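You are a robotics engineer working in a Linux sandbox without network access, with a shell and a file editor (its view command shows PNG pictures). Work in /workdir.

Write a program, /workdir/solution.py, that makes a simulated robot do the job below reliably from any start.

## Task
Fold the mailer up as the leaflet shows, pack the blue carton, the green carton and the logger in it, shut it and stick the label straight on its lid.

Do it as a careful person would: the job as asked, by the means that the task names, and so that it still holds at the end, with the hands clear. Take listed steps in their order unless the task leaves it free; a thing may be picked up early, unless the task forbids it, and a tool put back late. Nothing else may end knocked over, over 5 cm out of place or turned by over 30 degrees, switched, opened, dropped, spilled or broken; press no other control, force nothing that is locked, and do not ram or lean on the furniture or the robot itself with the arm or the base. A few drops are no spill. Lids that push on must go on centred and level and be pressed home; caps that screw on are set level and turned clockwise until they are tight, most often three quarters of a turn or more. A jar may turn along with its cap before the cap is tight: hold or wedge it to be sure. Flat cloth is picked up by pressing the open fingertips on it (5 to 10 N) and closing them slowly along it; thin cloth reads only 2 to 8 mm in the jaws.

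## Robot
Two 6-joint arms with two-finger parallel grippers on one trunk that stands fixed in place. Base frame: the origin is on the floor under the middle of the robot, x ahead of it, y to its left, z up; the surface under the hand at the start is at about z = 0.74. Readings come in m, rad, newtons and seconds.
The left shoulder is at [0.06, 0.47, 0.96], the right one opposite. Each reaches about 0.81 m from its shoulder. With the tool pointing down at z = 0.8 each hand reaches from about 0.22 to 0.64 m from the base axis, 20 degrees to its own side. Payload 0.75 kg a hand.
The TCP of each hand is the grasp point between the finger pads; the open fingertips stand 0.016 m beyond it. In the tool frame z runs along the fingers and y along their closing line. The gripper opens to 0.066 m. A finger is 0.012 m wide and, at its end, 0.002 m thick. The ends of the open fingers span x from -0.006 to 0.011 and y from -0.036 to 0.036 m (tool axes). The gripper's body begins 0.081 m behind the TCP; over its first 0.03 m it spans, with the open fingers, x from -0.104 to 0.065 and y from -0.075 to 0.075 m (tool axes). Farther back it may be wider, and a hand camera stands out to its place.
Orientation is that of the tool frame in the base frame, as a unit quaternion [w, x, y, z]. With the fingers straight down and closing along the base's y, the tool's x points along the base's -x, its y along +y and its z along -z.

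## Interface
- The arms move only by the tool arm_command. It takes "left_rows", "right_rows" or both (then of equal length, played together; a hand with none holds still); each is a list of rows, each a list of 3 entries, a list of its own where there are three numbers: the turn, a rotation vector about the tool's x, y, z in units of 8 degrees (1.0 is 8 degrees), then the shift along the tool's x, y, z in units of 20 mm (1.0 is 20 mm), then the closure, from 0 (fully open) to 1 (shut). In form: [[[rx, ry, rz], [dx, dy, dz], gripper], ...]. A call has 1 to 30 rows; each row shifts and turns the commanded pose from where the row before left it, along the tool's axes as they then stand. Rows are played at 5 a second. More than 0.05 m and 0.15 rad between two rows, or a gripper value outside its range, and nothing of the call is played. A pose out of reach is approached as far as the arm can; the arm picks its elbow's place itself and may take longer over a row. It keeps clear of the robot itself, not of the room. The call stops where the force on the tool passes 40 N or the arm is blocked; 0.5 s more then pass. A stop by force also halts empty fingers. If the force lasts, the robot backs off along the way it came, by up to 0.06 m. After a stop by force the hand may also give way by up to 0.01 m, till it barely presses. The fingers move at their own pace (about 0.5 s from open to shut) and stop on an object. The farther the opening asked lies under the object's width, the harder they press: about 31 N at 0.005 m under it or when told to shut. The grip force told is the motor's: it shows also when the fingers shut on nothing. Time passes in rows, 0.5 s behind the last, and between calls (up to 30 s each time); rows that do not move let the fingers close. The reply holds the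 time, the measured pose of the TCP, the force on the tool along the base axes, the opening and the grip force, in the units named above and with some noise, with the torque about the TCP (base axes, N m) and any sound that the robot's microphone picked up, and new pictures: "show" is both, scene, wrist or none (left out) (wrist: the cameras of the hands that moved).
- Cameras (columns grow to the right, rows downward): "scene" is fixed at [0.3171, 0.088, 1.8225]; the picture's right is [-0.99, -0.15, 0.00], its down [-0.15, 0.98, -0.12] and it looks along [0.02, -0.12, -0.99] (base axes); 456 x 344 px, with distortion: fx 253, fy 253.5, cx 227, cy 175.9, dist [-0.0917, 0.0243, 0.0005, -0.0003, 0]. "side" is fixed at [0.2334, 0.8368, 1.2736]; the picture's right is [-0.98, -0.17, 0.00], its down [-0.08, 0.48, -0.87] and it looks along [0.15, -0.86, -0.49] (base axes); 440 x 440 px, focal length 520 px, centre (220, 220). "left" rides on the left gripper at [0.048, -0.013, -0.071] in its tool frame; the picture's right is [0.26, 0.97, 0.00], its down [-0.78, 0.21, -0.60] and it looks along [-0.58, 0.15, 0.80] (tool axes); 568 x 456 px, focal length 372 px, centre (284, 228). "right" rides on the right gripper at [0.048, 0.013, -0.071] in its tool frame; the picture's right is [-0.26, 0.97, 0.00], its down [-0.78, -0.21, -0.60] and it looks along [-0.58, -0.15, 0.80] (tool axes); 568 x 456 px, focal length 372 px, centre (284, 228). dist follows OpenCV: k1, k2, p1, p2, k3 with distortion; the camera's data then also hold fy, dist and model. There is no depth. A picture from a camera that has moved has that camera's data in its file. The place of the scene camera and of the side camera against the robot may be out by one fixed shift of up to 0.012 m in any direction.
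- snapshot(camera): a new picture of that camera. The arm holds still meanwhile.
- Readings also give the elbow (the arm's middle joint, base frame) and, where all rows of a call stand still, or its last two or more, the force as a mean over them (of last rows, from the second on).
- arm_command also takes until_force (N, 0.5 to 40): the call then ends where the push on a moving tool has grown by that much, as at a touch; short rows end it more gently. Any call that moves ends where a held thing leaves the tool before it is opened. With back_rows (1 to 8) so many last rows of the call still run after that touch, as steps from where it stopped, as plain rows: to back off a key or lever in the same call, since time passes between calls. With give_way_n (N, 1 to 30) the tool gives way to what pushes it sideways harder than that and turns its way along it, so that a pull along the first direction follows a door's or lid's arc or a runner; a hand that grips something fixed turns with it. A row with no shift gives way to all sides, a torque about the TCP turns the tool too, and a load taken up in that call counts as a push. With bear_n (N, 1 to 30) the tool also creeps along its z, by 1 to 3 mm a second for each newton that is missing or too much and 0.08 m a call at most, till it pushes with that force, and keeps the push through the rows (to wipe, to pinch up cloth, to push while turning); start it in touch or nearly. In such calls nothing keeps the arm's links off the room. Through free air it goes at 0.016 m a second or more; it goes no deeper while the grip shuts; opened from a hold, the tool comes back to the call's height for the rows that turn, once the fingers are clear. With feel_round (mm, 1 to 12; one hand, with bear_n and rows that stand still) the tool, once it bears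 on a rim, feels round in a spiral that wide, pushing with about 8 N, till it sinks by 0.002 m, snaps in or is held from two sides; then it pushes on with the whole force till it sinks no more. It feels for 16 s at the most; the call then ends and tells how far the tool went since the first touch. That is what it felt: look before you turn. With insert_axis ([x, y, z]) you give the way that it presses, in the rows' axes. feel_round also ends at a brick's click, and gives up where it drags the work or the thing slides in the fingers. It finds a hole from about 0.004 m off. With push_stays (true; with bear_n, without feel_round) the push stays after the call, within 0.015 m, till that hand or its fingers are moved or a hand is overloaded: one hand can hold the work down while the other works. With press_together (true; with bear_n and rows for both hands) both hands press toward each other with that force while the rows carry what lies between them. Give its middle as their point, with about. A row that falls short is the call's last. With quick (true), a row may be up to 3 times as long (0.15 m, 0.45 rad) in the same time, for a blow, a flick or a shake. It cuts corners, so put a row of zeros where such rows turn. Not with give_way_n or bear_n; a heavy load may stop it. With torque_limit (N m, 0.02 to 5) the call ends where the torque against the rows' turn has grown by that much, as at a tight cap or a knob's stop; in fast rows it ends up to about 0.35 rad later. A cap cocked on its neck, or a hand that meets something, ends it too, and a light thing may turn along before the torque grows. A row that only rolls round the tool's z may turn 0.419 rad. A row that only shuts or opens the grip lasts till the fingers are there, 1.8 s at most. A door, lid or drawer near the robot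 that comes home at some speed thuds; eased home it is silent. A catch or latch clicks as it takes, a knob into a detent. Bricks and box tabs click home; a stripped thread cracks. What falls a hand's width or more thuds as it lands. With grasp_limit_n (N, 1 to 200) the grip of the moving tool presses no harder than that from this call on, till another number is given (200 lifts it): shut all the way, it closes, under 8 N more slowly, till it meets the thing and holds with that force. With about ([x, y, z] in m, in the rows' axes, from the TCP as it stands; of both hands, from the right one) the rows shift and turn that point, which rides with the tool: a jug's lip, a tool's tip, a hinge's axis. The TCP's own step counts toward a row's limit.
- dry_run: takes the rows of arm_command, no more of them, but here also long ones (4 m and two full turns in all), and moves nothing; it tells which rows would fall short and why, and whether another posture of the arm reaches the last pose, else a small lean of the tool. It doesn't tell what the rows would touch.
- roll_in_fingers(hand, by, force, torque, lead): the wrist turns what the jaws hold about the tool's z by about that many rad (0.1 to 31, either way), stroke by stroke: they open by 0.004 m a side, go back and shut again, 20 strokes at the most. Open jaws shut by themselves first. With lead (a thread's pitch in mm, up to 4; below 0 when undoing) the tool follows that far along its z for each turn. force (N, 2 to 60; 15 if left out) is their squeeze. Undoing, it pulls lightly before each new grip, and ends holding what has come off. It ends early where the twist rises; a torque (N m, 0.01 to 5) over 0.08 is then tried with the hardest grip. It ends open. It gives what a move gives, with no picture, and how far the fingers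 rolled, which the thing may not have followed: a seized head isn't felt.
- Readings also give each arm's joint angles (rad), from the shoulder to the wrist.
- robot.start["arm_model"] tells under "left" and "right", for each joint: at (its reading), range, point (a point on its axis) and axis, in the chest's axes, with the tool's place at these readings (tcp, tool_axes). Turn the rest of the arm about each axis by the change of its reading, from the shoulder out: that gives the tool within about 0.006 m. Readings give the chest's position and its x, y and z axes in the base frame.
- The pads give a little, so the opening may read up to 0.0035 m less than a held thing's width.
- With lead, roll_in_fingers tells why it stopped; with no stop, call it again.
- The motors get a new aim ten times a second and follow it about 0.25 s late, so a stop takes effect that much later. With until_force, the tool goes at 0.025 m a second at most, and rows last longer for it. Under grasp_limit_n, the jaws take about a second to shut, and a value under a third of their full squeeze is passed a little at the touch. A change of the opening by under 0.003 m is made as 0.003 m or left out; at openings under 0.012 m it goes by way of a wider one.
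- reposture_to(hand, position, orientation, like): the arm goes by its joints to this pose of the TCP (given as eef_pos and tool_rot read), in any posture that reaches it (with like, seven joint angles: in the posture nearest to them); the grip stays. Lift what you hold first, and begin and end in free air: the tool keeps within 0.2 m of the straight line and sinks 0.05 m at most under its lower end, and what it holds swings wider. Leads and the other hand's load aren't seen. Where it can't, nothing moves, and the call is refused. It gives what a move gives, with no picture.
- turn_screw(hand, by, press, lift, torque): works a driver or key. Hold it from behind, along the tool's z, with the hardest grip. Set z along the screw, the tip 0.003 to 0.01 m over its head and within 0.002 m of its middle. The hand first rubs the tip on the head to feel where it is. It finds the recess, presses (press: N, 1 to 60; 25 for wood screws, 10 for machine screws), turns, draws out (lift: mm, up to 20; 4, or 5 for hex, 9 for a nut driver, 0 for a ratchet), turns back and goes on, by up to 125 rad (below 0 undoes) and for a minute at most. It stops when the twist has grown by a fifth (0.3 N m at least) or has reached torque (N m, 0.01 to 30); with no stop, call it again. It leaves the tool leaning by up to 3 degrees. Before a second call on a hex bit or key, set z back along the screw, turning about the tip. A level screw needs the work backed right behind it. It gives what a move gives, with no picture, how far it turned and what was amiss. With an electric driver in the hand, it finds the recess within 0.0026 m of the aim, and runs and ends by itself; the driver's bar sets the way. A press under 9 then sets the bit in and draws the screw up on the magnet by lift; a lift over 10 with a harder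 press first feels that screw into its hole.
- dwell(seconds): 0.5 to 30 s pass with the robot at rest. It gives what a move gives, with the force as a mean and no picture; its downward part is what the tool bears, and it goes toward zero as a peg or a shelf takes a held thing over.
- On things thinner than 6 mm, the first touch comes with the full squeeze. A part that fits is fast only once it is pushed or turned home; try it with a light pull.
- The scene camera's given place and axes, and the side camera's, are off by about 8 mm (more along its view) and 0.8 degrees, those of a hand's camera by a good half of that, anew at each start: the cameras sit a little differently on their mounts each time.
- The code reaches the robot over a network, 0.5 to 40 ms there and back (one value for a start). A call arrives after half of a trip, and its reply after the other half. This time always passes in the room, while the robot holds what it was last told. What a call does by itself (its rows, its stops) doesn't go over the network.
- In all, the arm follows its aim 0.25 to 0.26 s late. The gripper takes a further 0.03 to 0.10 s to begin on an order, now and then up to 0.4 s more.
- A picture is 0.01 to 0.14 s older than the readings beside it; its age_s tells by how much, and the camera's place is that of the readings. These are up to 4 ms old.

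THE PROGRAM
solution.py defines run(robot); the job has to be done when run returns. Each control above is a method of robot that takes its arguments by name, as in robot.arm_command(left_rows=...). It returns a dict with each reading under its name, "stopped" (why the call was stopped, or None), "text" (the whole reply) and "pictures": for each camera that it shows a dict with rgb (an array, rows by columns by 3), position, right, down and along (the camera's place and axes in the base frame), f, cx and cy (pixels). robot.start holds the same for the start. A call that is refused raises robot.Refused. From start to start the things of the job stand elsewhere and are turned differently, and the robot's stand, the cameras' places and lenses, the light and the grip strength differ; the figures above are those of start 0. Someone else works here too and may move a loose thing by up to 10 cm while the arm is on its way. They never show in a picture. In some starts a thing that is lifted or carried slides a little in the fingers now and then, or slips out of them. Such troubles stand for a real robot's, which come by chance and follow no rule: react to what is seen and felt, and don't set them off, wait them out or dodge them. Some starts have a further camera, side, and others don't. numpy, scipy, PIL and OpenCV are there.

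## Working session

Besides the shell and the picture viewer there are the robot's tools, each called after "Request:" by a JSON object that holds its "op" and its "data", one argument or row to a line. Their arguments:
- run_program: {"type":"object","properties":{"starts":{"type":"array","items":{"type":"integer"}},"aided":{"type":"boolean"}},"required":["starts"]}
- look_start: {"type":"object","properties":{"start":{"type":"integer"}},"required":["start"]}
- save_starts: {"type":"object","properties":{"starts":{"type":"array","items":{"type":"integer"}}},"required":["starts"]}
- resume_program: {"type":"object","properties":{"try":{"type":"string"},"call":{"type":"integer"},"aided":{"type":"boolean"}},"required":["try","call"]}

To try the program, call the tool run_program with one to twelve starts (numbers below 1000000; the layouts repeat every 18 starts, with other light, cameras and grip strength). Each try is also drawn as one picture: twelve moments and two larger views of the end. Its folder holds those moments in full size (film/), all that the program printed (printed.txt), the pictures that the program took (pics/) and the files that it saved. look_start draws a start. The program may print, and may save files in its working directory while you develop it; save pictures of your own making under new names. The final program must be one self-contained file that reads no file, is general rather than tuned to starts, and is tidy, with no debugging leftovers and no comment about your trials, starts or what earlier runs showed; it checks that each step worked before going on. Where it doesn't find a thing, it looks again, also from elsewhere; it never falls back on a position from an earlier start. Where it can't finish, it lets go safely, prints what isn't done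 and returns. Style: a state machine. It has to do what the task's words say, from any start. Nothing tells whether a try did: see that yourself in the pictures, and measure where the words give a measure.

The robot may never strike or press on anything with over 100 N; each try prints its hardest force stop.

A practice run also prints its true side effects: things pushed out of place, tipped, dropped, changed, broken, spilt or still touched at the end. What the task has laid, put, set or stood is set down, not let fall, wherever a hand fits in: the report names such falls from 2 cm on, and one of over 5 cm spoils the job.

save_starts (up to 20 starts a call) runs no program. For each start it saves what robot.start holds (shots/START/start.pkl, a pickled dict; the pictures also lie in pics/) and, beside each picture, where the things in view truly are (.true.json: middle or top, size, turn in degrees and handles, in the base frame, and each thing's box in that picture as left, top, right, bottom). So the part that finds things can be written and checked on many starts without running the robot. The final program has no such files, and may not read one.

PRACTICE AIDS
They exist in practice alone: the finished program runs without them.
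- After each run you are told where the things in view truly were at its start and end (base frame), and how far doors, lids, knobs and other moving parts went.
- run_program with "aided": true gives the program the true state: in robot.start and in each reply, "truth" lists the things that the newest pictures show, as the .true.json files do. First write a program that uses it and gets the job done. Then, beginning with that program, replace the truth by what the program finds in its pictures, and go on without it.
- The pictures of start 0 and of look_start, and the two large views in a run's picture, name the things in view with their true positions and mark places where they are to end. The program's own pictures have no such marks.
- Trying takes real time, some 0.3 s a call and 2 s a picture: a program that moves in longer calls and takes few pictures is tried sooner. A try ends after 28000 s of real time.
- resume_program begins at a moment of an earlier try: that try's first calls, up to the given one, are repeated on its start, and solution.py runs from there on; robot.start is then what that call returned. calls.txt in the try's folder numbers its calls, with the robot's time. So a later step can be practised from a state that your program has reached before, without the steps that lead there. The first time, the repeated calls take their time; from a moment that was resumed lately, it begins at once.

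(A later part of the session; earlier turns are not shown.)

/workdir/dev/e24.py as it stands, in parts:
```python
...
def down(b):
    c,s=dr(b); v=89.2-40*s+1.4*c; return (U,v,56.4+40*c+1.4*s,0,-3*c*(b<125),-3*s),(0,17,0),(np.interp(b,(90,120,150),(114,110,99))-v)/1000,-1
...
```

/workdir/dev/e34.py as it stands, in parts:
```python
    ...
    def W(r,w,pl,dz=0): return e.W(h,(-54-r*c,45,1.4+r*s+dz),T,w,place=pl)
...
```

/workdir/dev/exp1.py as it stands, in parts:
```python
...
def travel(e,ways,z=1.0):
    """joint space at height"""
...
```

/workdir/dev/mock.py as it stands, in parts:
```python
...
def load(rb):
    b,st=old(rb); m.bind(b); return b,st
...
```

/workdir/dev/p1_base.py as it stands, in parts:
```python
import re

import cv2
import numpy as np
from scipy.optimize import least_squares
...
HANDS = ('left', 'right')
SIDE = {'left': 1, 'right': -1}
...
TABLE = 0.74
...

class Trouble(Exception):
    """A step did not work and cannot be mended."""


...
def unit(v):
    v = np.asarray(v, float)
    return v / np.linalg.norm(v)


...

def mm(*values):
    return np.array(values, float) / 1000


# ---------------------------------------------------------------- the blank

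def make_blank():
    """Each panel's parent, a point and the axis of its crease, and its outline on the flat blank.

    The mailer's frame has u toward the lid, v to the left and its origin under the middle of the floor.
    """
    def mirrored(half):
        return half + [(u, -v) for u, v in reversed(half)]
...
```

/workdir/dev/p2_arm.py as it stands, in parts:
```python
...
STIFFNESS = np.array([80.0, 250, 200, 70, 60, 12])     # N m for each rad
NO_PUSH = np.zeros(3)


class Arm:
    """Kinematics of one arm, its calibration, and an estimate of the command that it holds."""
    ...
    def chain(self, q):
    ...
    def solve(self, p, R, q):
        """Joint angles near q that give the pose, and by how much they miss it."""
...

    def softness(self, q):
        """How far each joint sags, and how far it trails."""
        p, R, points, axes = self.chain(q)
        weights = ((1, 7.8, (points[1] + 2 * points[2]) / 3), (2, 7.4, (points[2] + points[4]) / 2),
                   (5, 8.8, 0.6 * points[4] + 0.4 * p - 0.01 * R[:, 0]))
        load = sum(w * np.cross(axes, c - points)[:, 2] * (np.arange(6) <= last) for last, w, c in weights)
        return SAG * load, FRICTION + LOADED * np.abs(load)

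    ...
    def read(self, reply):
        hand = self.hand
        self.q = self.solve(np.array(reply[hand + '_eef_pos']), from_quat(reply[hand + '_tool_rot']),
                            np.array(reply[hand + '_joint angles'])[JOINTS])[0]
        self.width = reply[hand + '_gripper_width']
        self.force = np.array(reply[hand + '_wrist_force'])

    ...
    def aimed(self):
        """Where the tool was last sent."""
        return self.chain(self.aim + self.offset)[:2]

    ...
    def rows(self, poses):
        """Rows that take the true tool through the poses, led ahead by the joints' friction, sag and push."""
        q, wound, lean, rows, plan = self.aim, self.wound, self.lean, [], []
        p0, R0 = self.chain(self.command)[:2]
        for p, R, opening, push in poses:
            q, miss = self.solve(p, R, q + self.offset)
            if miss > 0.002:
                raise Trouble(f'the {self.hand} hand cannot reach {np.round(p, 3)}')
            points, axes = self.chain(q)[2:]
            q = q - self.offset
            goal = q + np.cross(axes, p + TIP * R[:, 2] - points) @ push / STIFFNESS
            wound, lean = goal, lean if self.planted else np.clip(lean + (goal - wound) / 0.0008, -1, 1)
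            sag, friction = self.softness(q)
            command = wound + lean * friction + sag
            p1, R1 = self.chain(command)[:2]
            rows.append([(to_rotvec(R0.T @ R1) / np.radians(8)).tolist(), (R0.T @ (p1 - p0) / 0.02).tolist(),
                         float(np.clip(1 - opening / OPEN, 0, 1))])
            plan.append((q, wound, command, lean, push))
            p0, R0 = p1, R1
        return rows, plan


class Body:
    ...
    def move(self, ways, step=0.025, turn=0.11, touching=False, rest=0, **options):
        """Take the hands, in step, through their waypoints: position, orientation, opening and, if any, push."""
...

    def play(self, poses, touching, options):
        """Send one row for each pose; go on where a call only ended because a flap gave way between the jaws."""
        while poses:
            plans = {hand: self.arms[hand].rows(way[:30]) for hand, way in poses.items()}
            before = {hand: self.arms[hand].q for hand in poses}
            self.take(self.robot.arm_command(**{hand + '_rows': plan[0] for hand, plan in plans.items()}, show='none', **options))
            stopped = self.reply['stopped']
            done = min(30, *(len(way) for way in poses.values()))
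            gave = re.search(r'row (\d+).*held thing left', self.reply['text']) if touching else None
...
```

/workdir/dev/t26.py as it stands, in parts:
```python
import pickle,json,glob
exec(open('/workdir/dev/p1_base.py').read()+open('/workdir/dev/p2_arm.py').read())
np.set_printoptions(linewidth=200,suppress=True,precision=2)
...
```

View /workdir/v/a.png

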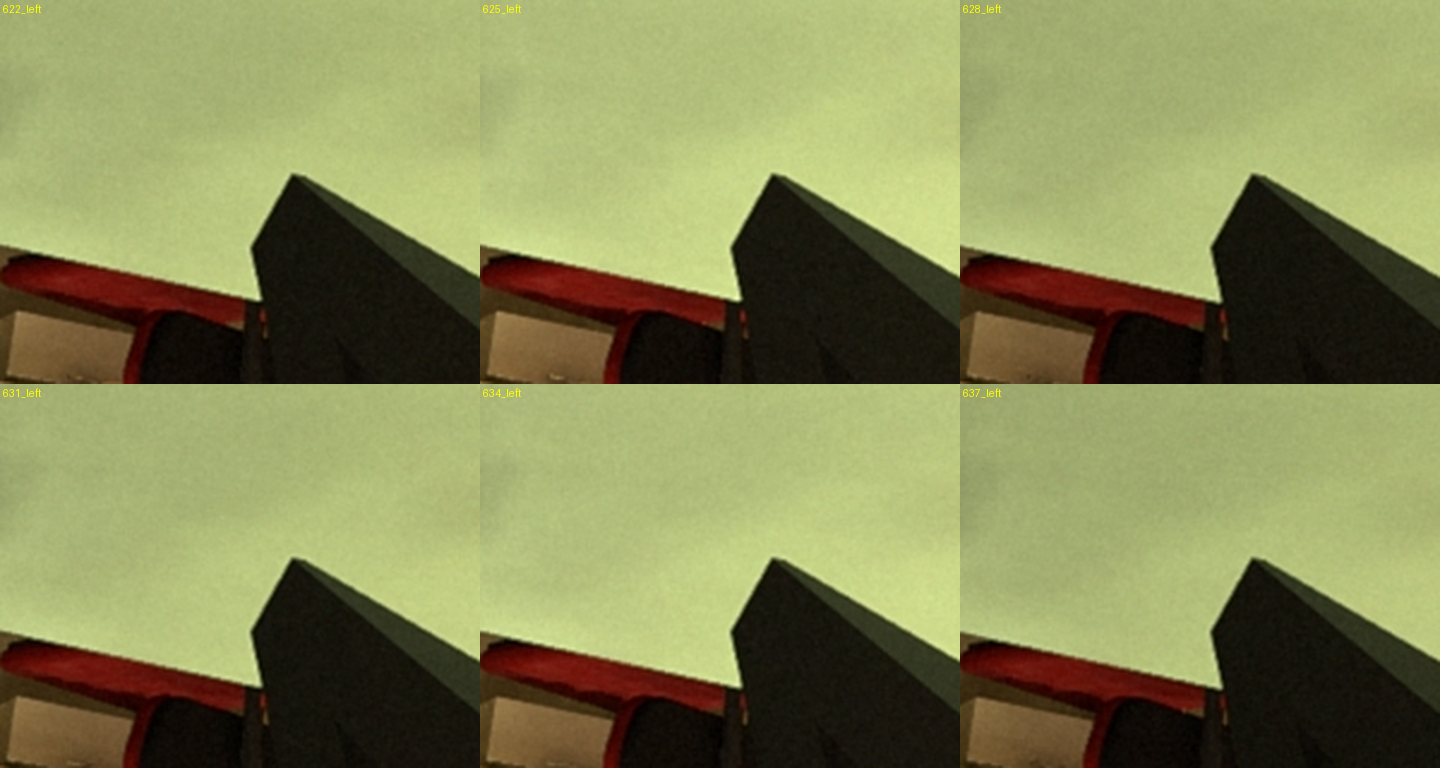

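```bash
cd /workdir; cat dev/mont.py | head -12 | cut -c1-200; python3 - <<'E'
from PIL import Image
fs=[622,625,628,631,634,637]; W=Image.new('RGB',(1440,720))
for k,f in enumerate(fs):
    im=Image.open(f'/workdir/runs/065_start17/pics/{f}_left.png').convert('RGB').rotate(180).crop((300,145,460,265)).resize((480,360),Image.LANCZOS); W.paste(im,(k%3*480,k//3*360))
W.save('/workdir/v/a.png')
E
```

```text
import sys,glob,os
from PIL import Image,ImageDraw
def mont(files,out='/workdir/v/a.png',cols=3,scale=1.0,flip=True):
    ims=[]
    for f in files:
        im=Image.open(f).convert('RGB')
        if flip and ('left' in os.path.basename(f) or 'right' in os.path.basename(f)): im=im.rotate(180)
        w=int(568*scale); im=im.resize((w,int(im.height*w/im.width)),Image.LANCZOS) if im.width/im.height>1.1 else im.resize((int(456*scale),int(456*scale)),Image.LANCZOS)
        ImageDraw.Draw(im).text((3,3),os.path.basename(f)[:-4],fill=(255,255,0)); ims.append(im)
    w=max(i.width for i in ims);h=max(i.height for i in ims)
    W=Image.new('RGB',(w*cols,h*((len(ims)+cols-1)//cols)))
    for k,im in enumerate(ims): W.paste(im,((k%cols)*w,(k//cols)*h))
```

View /workdir/v/a.png

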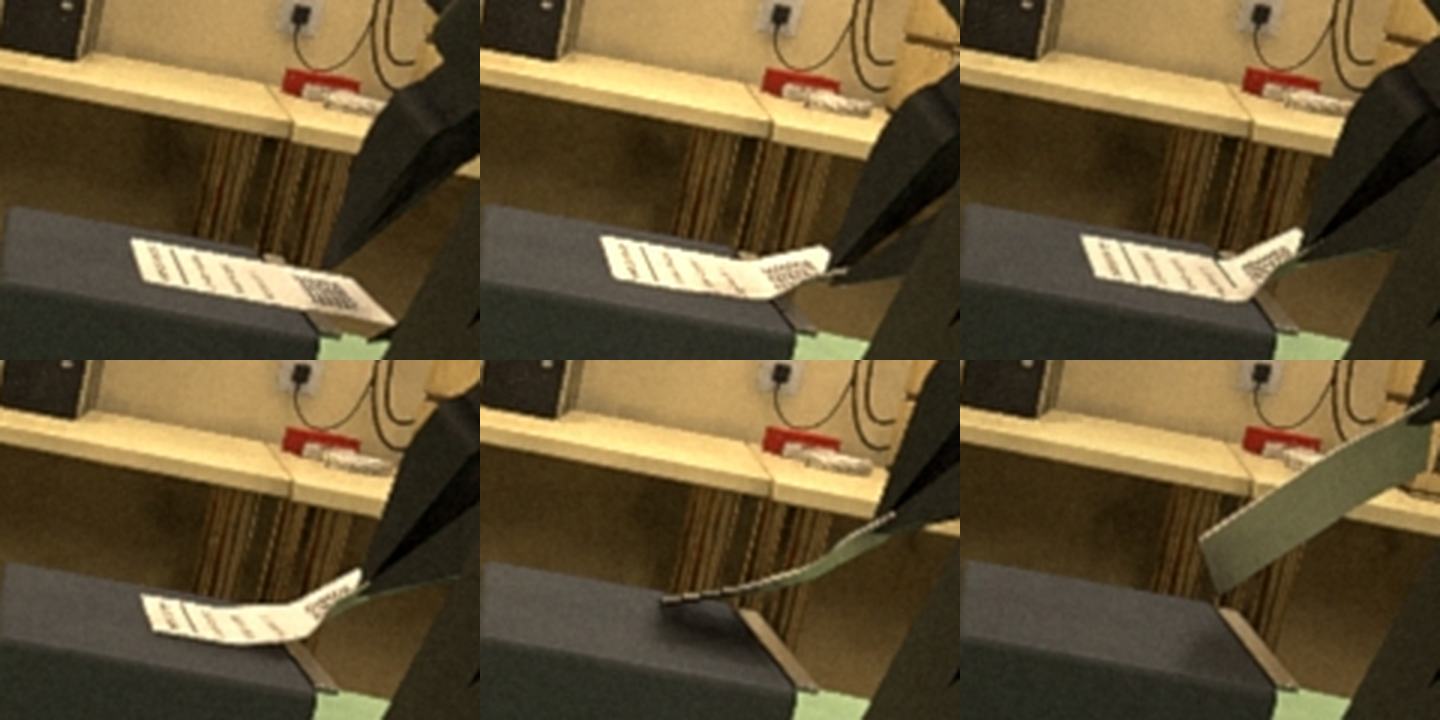

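```bash
cd /workdir; cat dev/p3_see.py
```

```text
# ---------------------------------------------------------------- seeing

def camera_pose(picture):
    return np.column_stack([picture['right'], picture['down'], picture['along']]), np.array(picture['position'], float)


def project(picture, pose, points):
    """Pixels of points, for a camera whose axes and place are given in the points' frame."""
    local = (points - pose[1]) @ pose[0]
    depth = np.maximum(local[..., 2], 0.01)
    x, y = local[..., 0] / depth, local[..., 1] / depth
    if 'dist' in picture:
        k1, k2, p1, p2, k3 = picture['dist']
        r = np.minimum(x * x + y * y, 2.0)
        x, y = x * k + 2 * p1 * x * y + p2 * (r + 2 * x * x), y * k + p1 * (r + 2 * y * y) + 2 * p2 * x * y
    return np.stack([picture['f'] * x + picture['cx'], picture.get('fy', picture['f']) * y + picture['cy']], -1) - 0.5


def sample(image, pixels, outside=None):
    shape = pixels.shape[:-1]
    grid = pixels.reshape(-1, shape[-1], 2).astype(np.float32)
    border = dict(borderMode=cv2.BORDER_REPLICATE) if outside is None else dict(borderValue=outside)
    return cv2.remap(image, grid[..., 0], grid[..., 1], cv2.INTER_LINEAR, **border).reshape(*shape, *image.shape[2:])


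def prepare(picture):
    """Add the smoothed colours and the masks of the card and of the table top."""
    smooth = cv2.GaussianBlur(picture['rgb'].astype(np.float32), (0, 0), 0.8)
    r, g, b = cv2.split(smooth)
    greenish = (g - r) / (g + r + 8)
    card = (greenish > 0.14) & (b > 0.5 * g) & (b < 1.15 * g)
    table = (g > 70) & (g > 0.93 * r) & (greenish < 0.14) & (b < 0.85 * g)
    return dict(picture, smooth=smooth, red=r, card=card.astype(np.float32), table=table.astype(np.float32))


def seen_from(place, pose):
    """A camera's pose in the frame of a thing that lies on the table at place = (x, y, yaw)."""
    R = rot(Z, place[2])
    return R.T @ pose[0], R.T @ (pose[1] - [place[0], place[1], TABLE])


def nudged(pose, shift, degrees):
    return from_rotvec(np.radians(degrees)) @ pose[0], pose[1] + shift


def silhouette(picture, pose, angles, names):
    """Outline points of the named panels that should show against the background, with pixels and normals."""
    poses = panel_poses(angles)
    height, width = picture['red'].shape
    mask = np.zeros((height, width), np.uint8)
    for name, (R, t) in poses.items():
        outline = BLANK[name][3] @ R.T + t
        if ((outline - pose[1]) @ pose[0][:, 2]).min() > 0.012:
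            cv2.fillPoly(mask, [np.round(project(picture, pose, outline) * 8).astype(np.int32)], 1, shift=3)
    found, pixels, normals = [], [], []
    for name in names:
        R, t = poses[name]
        flat, direction = SAMPLES[name]
        points = flat @ R.T + t
        pixel = project(picture, pose, points)
        along, outward, upward = (project(picture, pose, points + 1e-4 * d @ R.T) - pixel
                                  for d in (direction, np.cross(direction, Z), Z))
        normal = along[:, ::-1] * [-1, 1] / (np.linalg.norm(along, axis=1, keepdims=True) + 1e-12)
        normal *= np.sign((normal * outward).sum(1, keepdims=True))
        flat = flat + Z * CARD / 2 * np.sign((normal * upward).sum(1, keepdims=True))
        pixel = project(picture, pose, flat @ R.T + t)
        keep = (pixel > 3).all(1) & (pixel < [width - 4, height - 4]).all(1)
        keep &= (points - pose[1]) @ pose[0][:, 2] > 0.03
        keep &= sample(mask, pixel[:, None] + normal[:, None] * np.array([[2.5], [5], [9]])).max(1) == 0
        found.append((name, flat[keep]))
        pixels.append(pixel[keep])
        normals.append(normal[keep])
    return found, np.vstack(pixels), np.vstack(normals)


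def find_edges(picture, pixels, normals, reach):
    """Distance along each normal to the step from card to table, and whether there is one."""
    offsets = np.arange(-reach - 8, reach + 8.1, 0.5)
    lines = pixels[:, None] + normals[:, None] * offsets[:, None]
    red, card, table = (sample(picture[key], lines) for key in ('red', 'card', 'table'))
    k = np.arange(16, len(offsets) - 16)
    rise = (red[:, k + 2] - red[:, k - 2]) / (red[:, k + 2] + red[:, k - 2] + 200)
    inside = np.maximum.reduce([card[:, k - 6], card[:, k - 11], card[:, k - 16]]) > 0.5
    score = rise * (inside & (table[:, k + 6] > 0.5) & (rise > 0.03)) * (1 - 0.5 * (offsets[k] / (reach + 1)) ** 2)
    i, j = np.arange(len(pixels)), np.clip(score.argmax(1), 1, len(k) - 2)
    a, b, c = rise[i, j - 1], rise[i, j], rise[i, j + 1]
    return offsets[k][j] + 0.5 * np.clip(0.5 * (a - c) / np.minimum(a - 2 * b + c, -1e-6), -1, 1), score[i, j] > 0


def fit_outline(pictures, model, size, reaches, names=tuple(BLANK), extra=None, x=None):
    """Fit the mailer's outline to the pictures.

    model(x) gives the cameras' poses in the mailer's frame and the crease angles; x is in units of its
    own expected spread. Returns x, its covariance and the number of matching edge points in each picture.
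    """
    x = np.zeros(size) if x is None else x
    for reach in reaches:
        poses, angles = model(x)
        matches = []
        for picture, pose in zip(pictures, poses):
            found, pixels, normals = silhouette(picture, pose, angles, names)
            shift, good = find_edges(picture, pixels, normals, reach) if len(pixels) else (np.zeros(0), np.zeros(0, bool))
            matches.append((found, (pixels + normals * shift[:, None])[good], normals[good], good))

        def misfit(x):
            poses, angles = model(x)
            panels = panel_poses(angles)
            out = []
            for picture, pose, (found, targets, normals, good) in zip(pictures, poses, matches):
                points = np.vstack([flat @ panels[name][0].T + panels[name][1] for name, flat in found])[good]
                out.append(((project(picture, pose, points) - targets) * normals).sum(1))
            return np.concatenate(out + ([extra(x)] if extra else []))

        r = misfit(x)
        J = np.stack([(misfit(x + 1e-3 * e) - r) / 1e-3 for e in np.eye(size)], 1)
        step = np.zeros(size)
        for scale in (reach, reach / 2, reach / 3, reach / 4):
            weight = 1 / (1 + ((r + J @ step) / scale) ** 2) ** 2 / max(2.0, reach / 2) ** 2
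            H = J.T @ (J * weight[:, None]) + np.eye(size)
            step = -np.linalg.solve(H, J.T @ (weight * r) + x)
        x = x + step
    parts = np.split(np.abs(r + J @ step) < 1.5, np.cumsum([len(match[1]) for match in matches]))
    return x, np.linalg.inv(H), [int(part.sum()) for part in parts[:len(pictures)]]


def find_flat_blank(picture):
    """Place of the flat blank in a picture from above, and the share of it that shows."""
    step = 0.004
    xs, ys = np.arange(-0.1, 0.8, step), np.arange(-0.55, 0.55, step)
    pixels = project(picture, picture['pose'], np.stack(np.meshgrid(xs, ys, [TABLE + CARD], indexing='ij'), -1)[:, :, 0])
    evidence = sample(picture['card'] - picture['table'], pixels, 0)
    best = (-np.inf, None, 0)
    for yaw in range(-60, 61, 3):
        shape = np.zeros((141, 141), np.uint8)
        for panel in BLANK.values():
            cv2.fillPoly(shape, [np.round(((panel[3] @ rot(Z, yaw).T)[:, 1::-1] / step + 70) * 8).astype(np.int32)], 1, shift=3)
        score = cv2.matchTemplate(evidence, (2.0 * shape - cv2.dilate(shape, np.ones((11, 11)))).astype(np.float32), cv2.TM_CCORR)
        i, j = np.unravel_index(score.argmax(), score.shape)
        if score[i, j] > best[0]:
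            best = (score[i, j], np.array([xs[i + 70], ys[j + 70], yaw]), (evidence[i:i + 141, j:j + 141][shape > 0] > 0).mean())
    return best[1], best[2]


def align_camera(picture, place):
    """Pose of an uncalibrated camera in the frame of the flat blank, and the number of edge points that match."""
    pose = seen_from(place, picture['pose'])
    found, _, normals = silhouette(picture, pose, {}, tuple(BLANK))
    if len(normals) < 20:
        return pose, 0
    points = np.vstack([flat for _, flat in found])
    turns = np.stack(np.meshgrid(*[np.arange(-6, 6.1, 1.0)] * 2, np.arange(-6, 6.1, 2.0)), -1).reshape(-1, 3) @ pose[0].T
    pixels = np.array([project(picture, nudged(pose, 0, turn), points) for turn in turns])
    evidence = picture['card'] - picture['table']
    score = sum(sample(evidence, pixels - d * normals, 0) - sample(evidence, pixels + d * normals, 0) for d in (4, 9))
    pose = nudged(pose, 0, turns[score.sum(1).argmax()])
    x, _, counts = fit_outline([picture], lambda x: ([nudged(pose, x[:3] * 0.015, x[3:] * 3)], {}), 6, (20, 14, 9, 5, 3))
    return nudged(pose, x[:3] * 0.015, x[3:] * 3), counts[0]


def fingertip_outline():
    points, directions = [], []
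    for s in (-1, 1):
        a, b, c, d = np.array([mm(7.5, 34, 16), mm(-2.9, 34, 16), mm(-13.5, 36.9, -14), mm(13.2, 49.6, -14)]) * [1, s, 1]
        for start, end, count in ((d, a + mm(0, s * 1.2, 0), 14), (a, b, 8), (b, c, 14)):
            points.append(start + (end - start) * np.linspace(0.12, 0.88, count)[:, None])
            directions.append(np.tile((end - start) * s, (count, 1)))
    return np.vstack(points), np.vstack(directions)


def find_fingertips(arm, pictures):
    """The open fingers stay dark in all pictures: their outline tells how the camera sits on the hand."""
    picture = pictures[0]
    bright = np.max([p['smooth'][..., 1] for p in pictures], 0)
    R, p = arm.mount
    points, directions = fingertip_outline()

    def outline(shift):
        pixels = project(picture, (R, p + shift), points)
        along = project(picture, (R, p + shift), points + 1e-3 * directions) - pixels
        return pixels, along[:, ::-1] * [-1, 1] / np.linalg.norm(along, axis=1, keepdims=True)

    shifts = np.stack(np.meshgrid(*[np.arange(-0.0165, 0.017, 0.0015)] * 3), -1).reshape(-1, 3)
    pixels, normals = project(picture, (R, p), points - shifts[:, None]), outline(0)[1]
    level = np.log(bright + 30)
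    shift = shifts[np.clip(sample(level, pixels + 4 * normals) - sample(level, pixels - 4 * normals), -0.4, 0.4).mean(1).argmax()]
    for reach in (10, 6, 3):
        pixels, normals = outline(shift)
        offsets = np.arange(-reach, reach + 0.1, 0.25)
        lines = pixels[:, None] + normals[:, None] * offsets[:, None]
        rise = sample(bright, lines + normals[:, None]) - sample(bright, lines - normals[:, None])
        targets, normals = pixels + normals * offsets[rise.argmax(1)][:, None], normals * (rise.max(1, keepdims=True) > 10)
        shift = least_squares(lambda s: ((outline(s)[0] - targets) * normals).sum(1), shift, loss='soft_l1', x_scale=0.001).x
    return shift, lambda mount: ((project(picture, mount, points) - targets) * normals).sum(1)


def calibrate(body, pictures, place):
    """Joint offsets, camera mounts and the blank's place, from pictures of the flat blank."""
    aligned = [(picture, *align_camera(picture, place)) for picture in pictures]
    aligned = [(picture, pose) for picture, pose, count in aligned if count > 60]
    if any(sum(picture['name'] == hand for picture, _ in aligned) < 3 for hand in HANDS):
        return None
    tips = {hand: find_fingertips(body.arms[hand], [p for p in pictures if p['name'] == hand]) for hand in HANDS}
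    joint_spread = np.radians([1.2, 0.6, 0.6, 2.5, 1.5, 2.0])

    def unpack(x):
        arms = {}
        for hand, part in zip(HANDS, (x[3:15], x[15:27])):
            arms[hand] = (part[:6] * joint_spread, nudged(body.arms[hand].mount, part[6:9] * 0.006, part[9:] * 0.4))
        return place + x[:3] * [0.02, 0.02, 3], arms

    def misfit(x):
        where, arms = unpack(x)
        out = [x] + [tips[hand][1](arms[hand][1]) / 2 for hand in HANDS]
        for picture, seen in aligned:
            if picture['name'] in HANDS:
                offset, mount = arms[picture['name']]
                p, R = body.arms[picture['name']].chain(picture['q'] + offset)[:2]
                pose, spread = seen_from(where, (R @ mount[0], p + R @ mount[1])), (0.001, 0.001, 0.004)
            else:
                pose, spread = seen_from(where, picture['pose']), (0.01, 0.01, 0.02)
            turn = seen[0] @ pose[0].T
            out += [(pose[1] - turn.T @ seen[1]) / spread[0] / 1.5, (pose[1] - seen[1]) / spread[1] / 1.5, to_rotvec(turn) / spread[2]]
        return np.concatenate(out)

    x = np.zeros(27)
    x[9:12], x[21:24] = (tips[hand][0] / 0.006 for hand in HANDS)
    x = least_squares(misfit, x, max_nfev=10).x
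    where, arms = unpack(least_squares(misfit, x, loss='soft_l1', max_nfev=20).x)
    for hand in HANDS:
        body.arms[hand].offset, body.arms[hand].mount = arms[hand]
    for picture, _ in aligned:
        if picture['name'] not in HANDS:
            def model(x):
                return [seen_from(where, nudged(picture['pose'], x[:3] * 0.008, x[3:] * 0.8))], {}
            x = fit_outline([picture], model, 6, (10, 6, 4, 3, 3))[0]
            body.fixed[picture['name']] = nudged(picture['pose'], x[:3] * 0.008, x[3:] * 0.8)
    return where


def fit_mailer(pictures, place, angles, free=(), reaches=(14, 9, 5, 3, 3), names=tuple(BLANK), spread=(0.008, 0.008, 3), slack=10.0):
    """Refine the mailer's place and the free crease angles; also their spreads and the matching edge points."""
    count = len(free)

    def unpack(x):
        return place + x[:3] * spread, {**angles, **{name: angles.get(name, 0.0) + slack * d for name, d in zip(free, x[3:])}}

    def model(x):
        where, folded = unpack(x)
        return [seen_from(where, nudged(picture['pose'], part[:3] * 0.001, part[3:] * (0.25 if picture['name'] in HANDS else 0.03)))
                for picture, part in zip(pictures, x[3 + count:].reshape(-1, 6))], folded

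    x, covariance, counts = fit_outline(pictures, model, 3 + count + 6 * len(pictures), reaches, names)
    return (*unpack(x), dict(zip(free, slack * np.sqrt(np.diag(covariance)[3:]))), counts)
```

```bash
cd /workdir; cat dev/e18.py dev/e20.py dev/e21.py dev/e23.py; grep -n "def earpress" -A9 dev/e31.py; grep -n "^U=" dev/e31.py; grep -n "def ear\b\|def ear(" -A14 dev/e22.py | head -40
```

```text
def run(robot):
    b,place=load_ck(robot); e=E3(b,place); e.sync(); h='left'; a=b.arms[h]
    e.travel({'left':e.W('left',(-78,75,150),(0,0,90),OPEN),'right':e.W('right',(20,110,150),(20,0,0),OPEN)})
    pry(e,h,(-108.8,75),'front',38)
    e.go(h,[(-114,70,90)],(25,7,90),OPEN,-1)
    e.hold("right",20,58,(0,0,0),16,OPEN); e.sync(); save_ck(b,e.place)
    th=now(b,'front wall'); c,s=dr(th); eu,ez=-54-54.8*c,54.8*s
    e.go(h,[(eu-12,70,40),(eu-10,70,7)],(25,7,90),OPEN,-1)
    e.go(h,[(eu+3,70,7),(eu+3,70,7,6,0,0)],(25,7,90),OPEN,-1,touching=True,step=0.004); e.see(h)
    for t in (32,42,55):
        c2,s2=dr(t); e.go(h,[(-54-54.8*c2+3,70,7+54.8*(s2-s)*(0.9 if t<50 else 0.8),5,0,2)],(25,7,90),OPEN,-1,touching=True,step=0.004); e.see(h)
    for t in (70,90,110,125,137):
        c2,s2=dr(t); e.go(h,[(-54-40*c2-1.4*s2,70,1.4+40*s2-1.4*c2+(3 if t>100 else 0),3*s2,0,3*c2)],(25,7,90),OPEN,-1,touching=True,step=0.006); e.see(h)
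    b.take(b.robot.dwell(seconds=6)); e.see('side')
    e.go(h,[(-54,70,45),(-75,70,45),(-80,70,100)],(25,7,90),OPEN,-1); e.let(); e.see(h,'side'); e.sync(); save_ck(b,e.place)
def pry2(e,h,edge,out,top,f=10,down=18,bias=0.3,spin=None,dwell=15,gap=3):
    b=e.b; a=b.arms[h]; L0=2.4
    spin=(0 if out=='side' else 90) if spin is None else spin
    d=np.array({'front':[-1,0],'far':[1,0],'side':[0,1]}[out]); g=-1 if spin==0 or out=='far' else 1
    u,v=np.array(edge)+d*(gap-67)
    def W(L,z,F,w,cmd):
        p,R,_,P=e.W(h,(u,v,z,0,0,-F),(L*d[1],-L*d[0],spin),w,g); return p,R,cmd,P
    def moment(): return np.array(b.reply[h+'_moment'])@np.cross(rot(Z,e.place[2])@[d[0],d[1]*SIDE[h],0],Z)
    def say(t): print('  ',b.robot.n,t,'in',e.tip(h,g),'out',e.tip(h,-g),'F',a.force,'M%.2f'%moment(),'w%.1f'%(a.width*1000),b.reply[h+'_gripper_force'],np.round(a.q*1000))
    L=L0+bias
    b.move({h:[W(L,70,0,OPEN,OPEN),W(L,12,0,OPEN,OPEN)]})
    b.move({h:[W(L,2,0,OPEN,OPEN),W(L,2,down,OPEN,OPEN)]},step=0.003,touching=True); say('down'); a.planted=True
    b.move({h:[W(L,2,down,OPEN-0.003,0.054)]},touching=True,rest=5,grasp_limit_n=f); say('shut'); e.see(h)
    w=a.width; a.planted=False
    for t in (1,2,4,7,11,top/2,top):
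        b.move({h:[W(L-t,2,down,w-0.007*(1-dr(t)[0]),0.048)]},touching=True,turn=0.04); say(t); e.see(h)
    p,R=a.aimed(); b.move({h:[(p,R,0.048,a.push/2),(p,R,OPEN,a.push/2)]},touching=True,rest=1)
    b.move({h:[(p,R,OPEN),(p+0.07*Z,R,OPEN)]},touching=True); e.see(h); e.sync()
def run(robot):
    b,place=load_ck(robot); e=E3(b,place); e.sync()
    e.travel({'right':e.W('right',(-10,192,110),(10,0,-90),OPEN),'left':e.W('left',(230,50,110),(0,0,90),OPEN)})
    pry2(e,'left',(263,40),'far',30,f=11); save_ck(b,e.place)
def raise_back(e):
    b=e.b; h='left'; w=OPEN
    def arc(a,push=0,r=None):
        r0,v,L,sw=(np.interp(a,(0,8,25,60,90,120,142),t) for t in ((184,184,184,182,176,170,165),(74,66,54,52,52,52,52),(42,50,62,62,58,45,35),(0,0,0,-8,-15,-18,-20)))
        c,s=dr(a); r=r or r0; return (54+r*c,v,1.4+r*s,0,-push,0),(L,0,0,sw)
    def sweep(L,**k): P=[arc(a,np.interp(a,(8,30),(2,0))) for a in L]; e.go(h,[p for p,t in P],[t for p,t in P],w,1,touching=True,step=0.015,**k)
    T=(42,0,0)
    e.travel({'right':e.W('right',(-5,30,110),(15,0,-90),0.03),h:e.W(h,(238,92,90),T,w,1)})
    e.hold('right',-5,30,(15,0,-90),16,0.03); e.sync()
    e.go(h,[(238,92,10)],T,w,1)
    e.go(h,[(238,90,0),(238,90,-1,0,0,-3)],T,w,1,step=0.002,touching=True); z0=e.tip(h,1)[2]
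    e.go(h,[(238,90,z0+1),(238,74,z0+1),(238,74,z0+1,0,-2,0)],T,w,1,step=0.004,touching=True); e.see(h)
    for L in ([4,8],[16,25,36,48,60],[70,78]): sweep(L); e.see(h,'side')
    b.take(b.robot.dwell(seconds=4))
    sweep([66,54,42,30]); e.let(); e.see(h,'side')
    e.travel({'right':e.W('right',(-10,185,110),(10,0,-90),OPEN)}); e.hold('right',-10,185,(10,0,-90),16,OPEN); e.sync()
    for L in ([40,50,60],[70,80,90],[100,110,120],[130,141]): sweep(L); e.see(h,'side')
    b.take(b.robot.dwell(seconds=6))
    sweep([130,118,106,94,82,70,64]); p,t=arc(64); e.go(h,[(p[0],190,p[2]+20)],t,w,1); e.let(); e.see('side',h); e.sync()
def run(robot):
    b,place=load_ck(robot); e=E3(b,place); e.sync()
    raise_back(e); save_ck(b,e.place)
def ear(s,phi,th=77):
    c,sn=dr(th); r,rho=24,np.interp(phi,(0,90,150),(41,38,34))
    n=np.array([-s*sn,0,c]); H=np.array([s*(54+r*c),92.4,1.4+r*sn]); cp,sp=dr(phi)
    d=cp*Y+sp*n; out=sp*Y-cp*n
    tilt=(np.interp(phi,(25,60,90),(30,16,12)),np.interp(phi,(0,30,60,100),(0,4,12,17)),90) if s>0 else (10,np.interp(phi,(0,60),(-6,0)),90)
    return H+rho*d+out*np.interp(phi,(0,90),(2,6)),tilt,(np.interp(phi,(40,90),(OPEN,0.03)) if s>0 else 0.)
def ears(e,h,T):
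    b=e.b; o=OTHER[h]; HT=(0,19,0)
    p,t,w=ear(1,-22)
    e.travel({o:e.W(o,(-7,112,110),HT,OPEN),h:e.W(h,(p[0],175,110),t,w,1)})
    e.hold(o,-7,112,HT,16,OPEN); e.sync()
    def sweep(s,L,**k): P=[ear(s,a) for a in L]; e.go(h,[p[0] for p in P],[p[1] for p in P],[p[2] for p in P],1,touching=True,step=0.012,say=False,**k)
    e.go(h,[(p[0],175,35),p+[0,20,0]],t,w,1)
    for L in ([-22,-10,0,15,30],[37,45],[52,60],[67,75],[82,90],[97,105,112,120,128,136]): sweep(1,L); print(L[-1],ear(1,L[-1])[0],e.tip(h,1),b.arms[h].force,b.arms[h].width,b.reply[h+'_gripper_force'],b.arms[h].q[3:]); e.see(h)
    b.take(b.robot.dwell(seconds=T[0])); e.see(h,'side')
    sweep(1,[120,105,90,75,60]); p,t,w=ear(1,60); p2,t2,_=ear(-1,-50); e.see(h)
    e.go(h,[p+[0,35,40],(p2[0],p2[1]+10,75)],[t,t2],[w,0],1,grasp_limit_n=200,rest=3); e.go(h,[p2+[0,10,0]],t2)
    sweep(-1,[-50,-25,0,20,40,60]); sweep(-1,[80,100,116,132]); b.take(b.robot.dwell(seconds=T[1])); e.see(h)
    sweep(-1,[110,90,70,55]); p,t,w=ear(-1,55); e.go(h,[p+[0,20,70]],t); e.let(); e.see(h,'side'); e.sync()
def run(robot):
    b,place=load_ck(robot); e=E3(b,place); e.sync()
    ears(e,'right',(6,6)); save_ck(b,e.place)
10:def earpress(tf,tb,F,dz=0,v=100,L=20,rho=(44,35)):
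11-    P=[]
12-    for sg,t,q in ((-1,tf,rho[0]),(1,tb,rho[1])):
13-        r=37+(49.6-q)*0.596; c,s=dr(t); P.append(np.array([sg*(54+r*c-q*s),1.4+r*s+q*c]))
14-    d=P[1]-P[0]; m=(P[0]+P[1])/2
15-    return (m[0],v,m[1]+dz,0,-F*0.15,-F),(L,0,-90,np.degrees(np.arctan2(d[1],d[0]))),np.linalg.norm(d)/1000-0.002
16-def sweep(e,h,f,L,look=True,**k):
17-    P=[f(a) for a in L]; e.go(h,[p[0] for p in P],[p[1] for p in P],[p[2] for p in P],P[0][3],touching=True,step=0.006,opp=0.5,say=look,**k)
18-    if look: e.see(h)
19-def raise_side(e,h):
1:U=-16
1:def ear(s,phi,th=77):
2-    c,sn=dr(th); r,rho=24,np.interp(phi,(0,90,150),(41,38,34))
3-    n=np.array([-s*sn,0,c]); H=np.array([s*(54+r*c),92.4,1.4+r*sn]); cp,sp=dr(phi)
4-    d=cp*Y+sp*n; out=sp*Y-cp*n
5-    tilt=(np.interp(phi,(25,60,90),(30,16,12)),np.interp(phi,(0,30,60,100),(0,4,12,17)),90) if s>0 else (10,np.interp(phi,(0,60),(-6,0)),90)
6-    return H+rho*d+out*np.interp(phi,(0,90),(2,6)),tilt,(np.interp(phi,(40,90),(OPEN,0.03)) if s>0 else 0.)
7-def ears(e,h,T):
8-    b=e.b; o=OTHER[h]; HT=(0,19,0)
9-    p,t,w=ear(1,-22)
10-    e.travel({o:e.W(o,(-7,112,110),HT,OPEN),h:e.W(h,(p[0],175,110),t,w,1)})
11-    e.hold(o,-7,112,HT,16,OPEN); e.sync()
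12-    def sweep(s,L,**k): P=[ear(s,a) for a in L]; e.go(h,[p[0] for p in P],[p[1] for p in P],[p[2] for p in P],1,touching=True,step=0.012,say=False,**k)
13-    e.go(h,[(p[0],175,35),p+[0,20,0]],t,w,1)
14-    sweep(1,[-22,-10,0,15,30]); sweep(1,[45,60,75]); sweep(1,[90,105,120,136]); b.take(b.robot.dwell(seconds=T[0])); e.see(h,'side')
15-    sweep(1,[120,105,90,75,60]); p,t,w=ear(1,60); p2,t2,_=ear(-1,-50); e.see(h)
```

```bash
cd /workdir; cp dev/p2_arm.py dev/p2_old.py; cp dev/p1_base.py dev/p1_old.py; cp dev/p3_see.py dev/p3_old.py
python3 - <<'E'
s=open('dev/p1_base.py').read()
s=s.replace("import re\n","import re\nfrom collections import namedtuple\nfrom functools import partial\n")
s=s.replace('''class Trouble(Exception):
    """A step did not work and cannot be mended."""
''','''class Setback(Exception):
    """An attempt at a step has to be broken off."""


class Trouble(Exception):
    """A step did not work and cannot be mended."""
''')
s=s.replace('''def mm(*values):
    return np.array(values, float) / 1000
''','''def mm(*values):
    return np.array(values, float) / 1000


def cos_sin(degrees):
    return np.cos(np.radians(degrees)), np.sin(np.radians(degrees))


def origin(place):
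    """The point on the table under a place, which is (x, y, yaw in degrees)."""
    return np.array([place[0], place[1], TABLE])
''')
open('dev/p1_base.py','w').write(s)
s=open('dev/p2_arm.py').read()
s=s.replace('''NO_PUSH = np.zeros(3)
''','''NO_PUSH = np.zeros(3)

Pose = namedtuple('Pose', 'p R opening push', defaults=[NO_PUSH])
''')
s=s.replace('''    def softness(self, q):''','''    def posture(self, p, R):
        """Joint angles, elbow up, for any number of poses, and the distance from the shoulder to the wrist."""
        upper, lower, hand = 0.3059, 0.3, 0.2
        reach = p - hand * R[..., 2] - self.points[1]
        span = np.linalg.norm(reach, axis=-1)
        level = np.hypot(reach[..., 0], reach[..., 1])
        out = reach * [1, 1, 0] / level[..., None]
        rise = np.arctan2(reach[..., 2], level) + np.arccos(np.clip((upper ** 2 + span ** 2 - lower ** 2) / (2 * upper * span), -1, 1))
        bend = np.arccos(np.clip((span ** 2 - upper ** 2 - lower ** 2) / (2 * upper * lower), -1, 1))
        forearm = out * np.cos(rise - bend)[..., None] + Z * np.sin(rise - bend)[..., None]
        axis = np.cross(forearm, R[..., 2])

        def turn(a, b, about):
            return -SIDE[self.hand] * np.arctan2((np.cross(a, b) * about).sum(-1), (a * b).sum(-1))

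        return np.stack([turn(X, out, Z), 1.3734 - rise, bend + 0.1974, turn(np.cross(Z, out), axis, forearm),
                         np.arccos((forearm * R[..., 2]).sum(-1)), turn(axis, R[..., 1], R[..., 2])], -1), span

    def strain(self, p, R):
        """How near poses are to what the arm can do: under 0 is at ease, 1 is at a limit."""
        q, span = self.posture(p, R)
        return np.max([(span - 0.568) / 0.022, (0.19 - span) / 0.04, (0.42 - q[..., 4]) / 0.16, (q[..., 4] - 2.0) / 0.15,
                       (np.abs(q[..., 3]) - 2.5) / 0.35, (np.abs(q[..., 5]) - 2.75) / 0.2], 0)

    def raised(self, p, R, height):
        """The position lifted to the height, and drawn toward the shoulder as far as that takes."""
        p = np.array([p[0], p[1], max(p[2], height)])
        while self.posture(p, R)[1] > 0.58:
            p -= 0.003 * unit((p - 0.2 * R[:, 2] - self.points[1]) * [1, 1, 0])
        return p

    def softness(self, q):''')
s=s.replace("raise Trouble(f'the {self.hand} hand cannot reach","raise Setback(f'the {self.hand} hand cannot reach")
s=s.replace('''    def play(self, poses''','''    def travel(self, goals, height):
        """Take the hands up to the height, over to their goals by the joints, and down."""
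        ways = {}
        for hand, goal in goals.items():
            arm = self.arms[hand]
            p, R = arm.aimed()
            start = arm.solve(arm.raised(p, R, height), R, arm.aim + arm.offset)[0]
            above = arm.raised(goal.p, goal.R, height)
            end = arm.solve(above, goal.R, arm.posture(above, goal.R)[0])[0]
            count = 8
            way = [arm.chain(start + (end - start) * t)[:2] for t in np.linspace(0, 1, count + 1)]
            ways[hand] = [Pose(arm.raised(p, R, height - 0.01), R, arm.opening if k == 0 else goal.opening)
                          for k, (p, R) in enumerate(way)] + [goal]
        return self.move(ways, step=0.03, turn=0.12)

    def play(self, poses''')
s=s.replace("            count = 8\n","").replace("count + 1)]\n            ways","9)]\n            ways")
open('dev/p2_arm.py','w').write(s)
E
cat > dev/t27.py <<'E'
import pickle
exec(open('/workdir/dev/p1_base.py').read()+open('/workdir/dev/p2_arm.py').read())
np.set_printoptions(linewidth=200,suppress=True,precision=3)
START=pickle.load(open('/workdir/shots/17/start.pkl','rb'))
for h in HANDS:
    a=Arm(START,h)
    for q in ([0.8,0.3,1.5,0.7,1.0,-1.2],[0.3,-0.3,2.2,-1.5,0.6,2.2]):
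        p,R=a.chain(np.array(q))[:2]; print(h,a.posture(p,R))
E
python3 dev/t27.py; python3 - <<'E'
import pickle
s=pickle.load(open('/workdir/shots/17/start.pkl','rb')); print(s['pictures'].keys(),s['pictures']['scene'].keys())
E
python3 dev/mont.py 3 0.8 shots/{1,3,6,8,9,12}/pics/*scene.png
```

```text
left (array([ 0.799,  0.298,  1.502,  0.701,  1.   , -1.2  ]), np.float64(0.4816067917104686))
left (array([ 0.301, -0.302,  2.202, -1.501,  0.601,  2.202]), np.float64(0.326124579040724))
right (array([ 0.8  ,  0.298,  1.502,  0.701,  1.   , -1.2  ]), np.float64(0.4815369616903469))
right (array([ 0.301, -0.302,  2.202, -1.501,  0.601,  2.201]), np.float64(0.32625193267414576))
dict_keys(['scene', 'right', 'left', 'side']) dict_keys(['position', 'right', 'down', 'along', 'f', 'cx', 'cy', 'fy', 'dist', 'model', 'age_s', 'rgb'])
```

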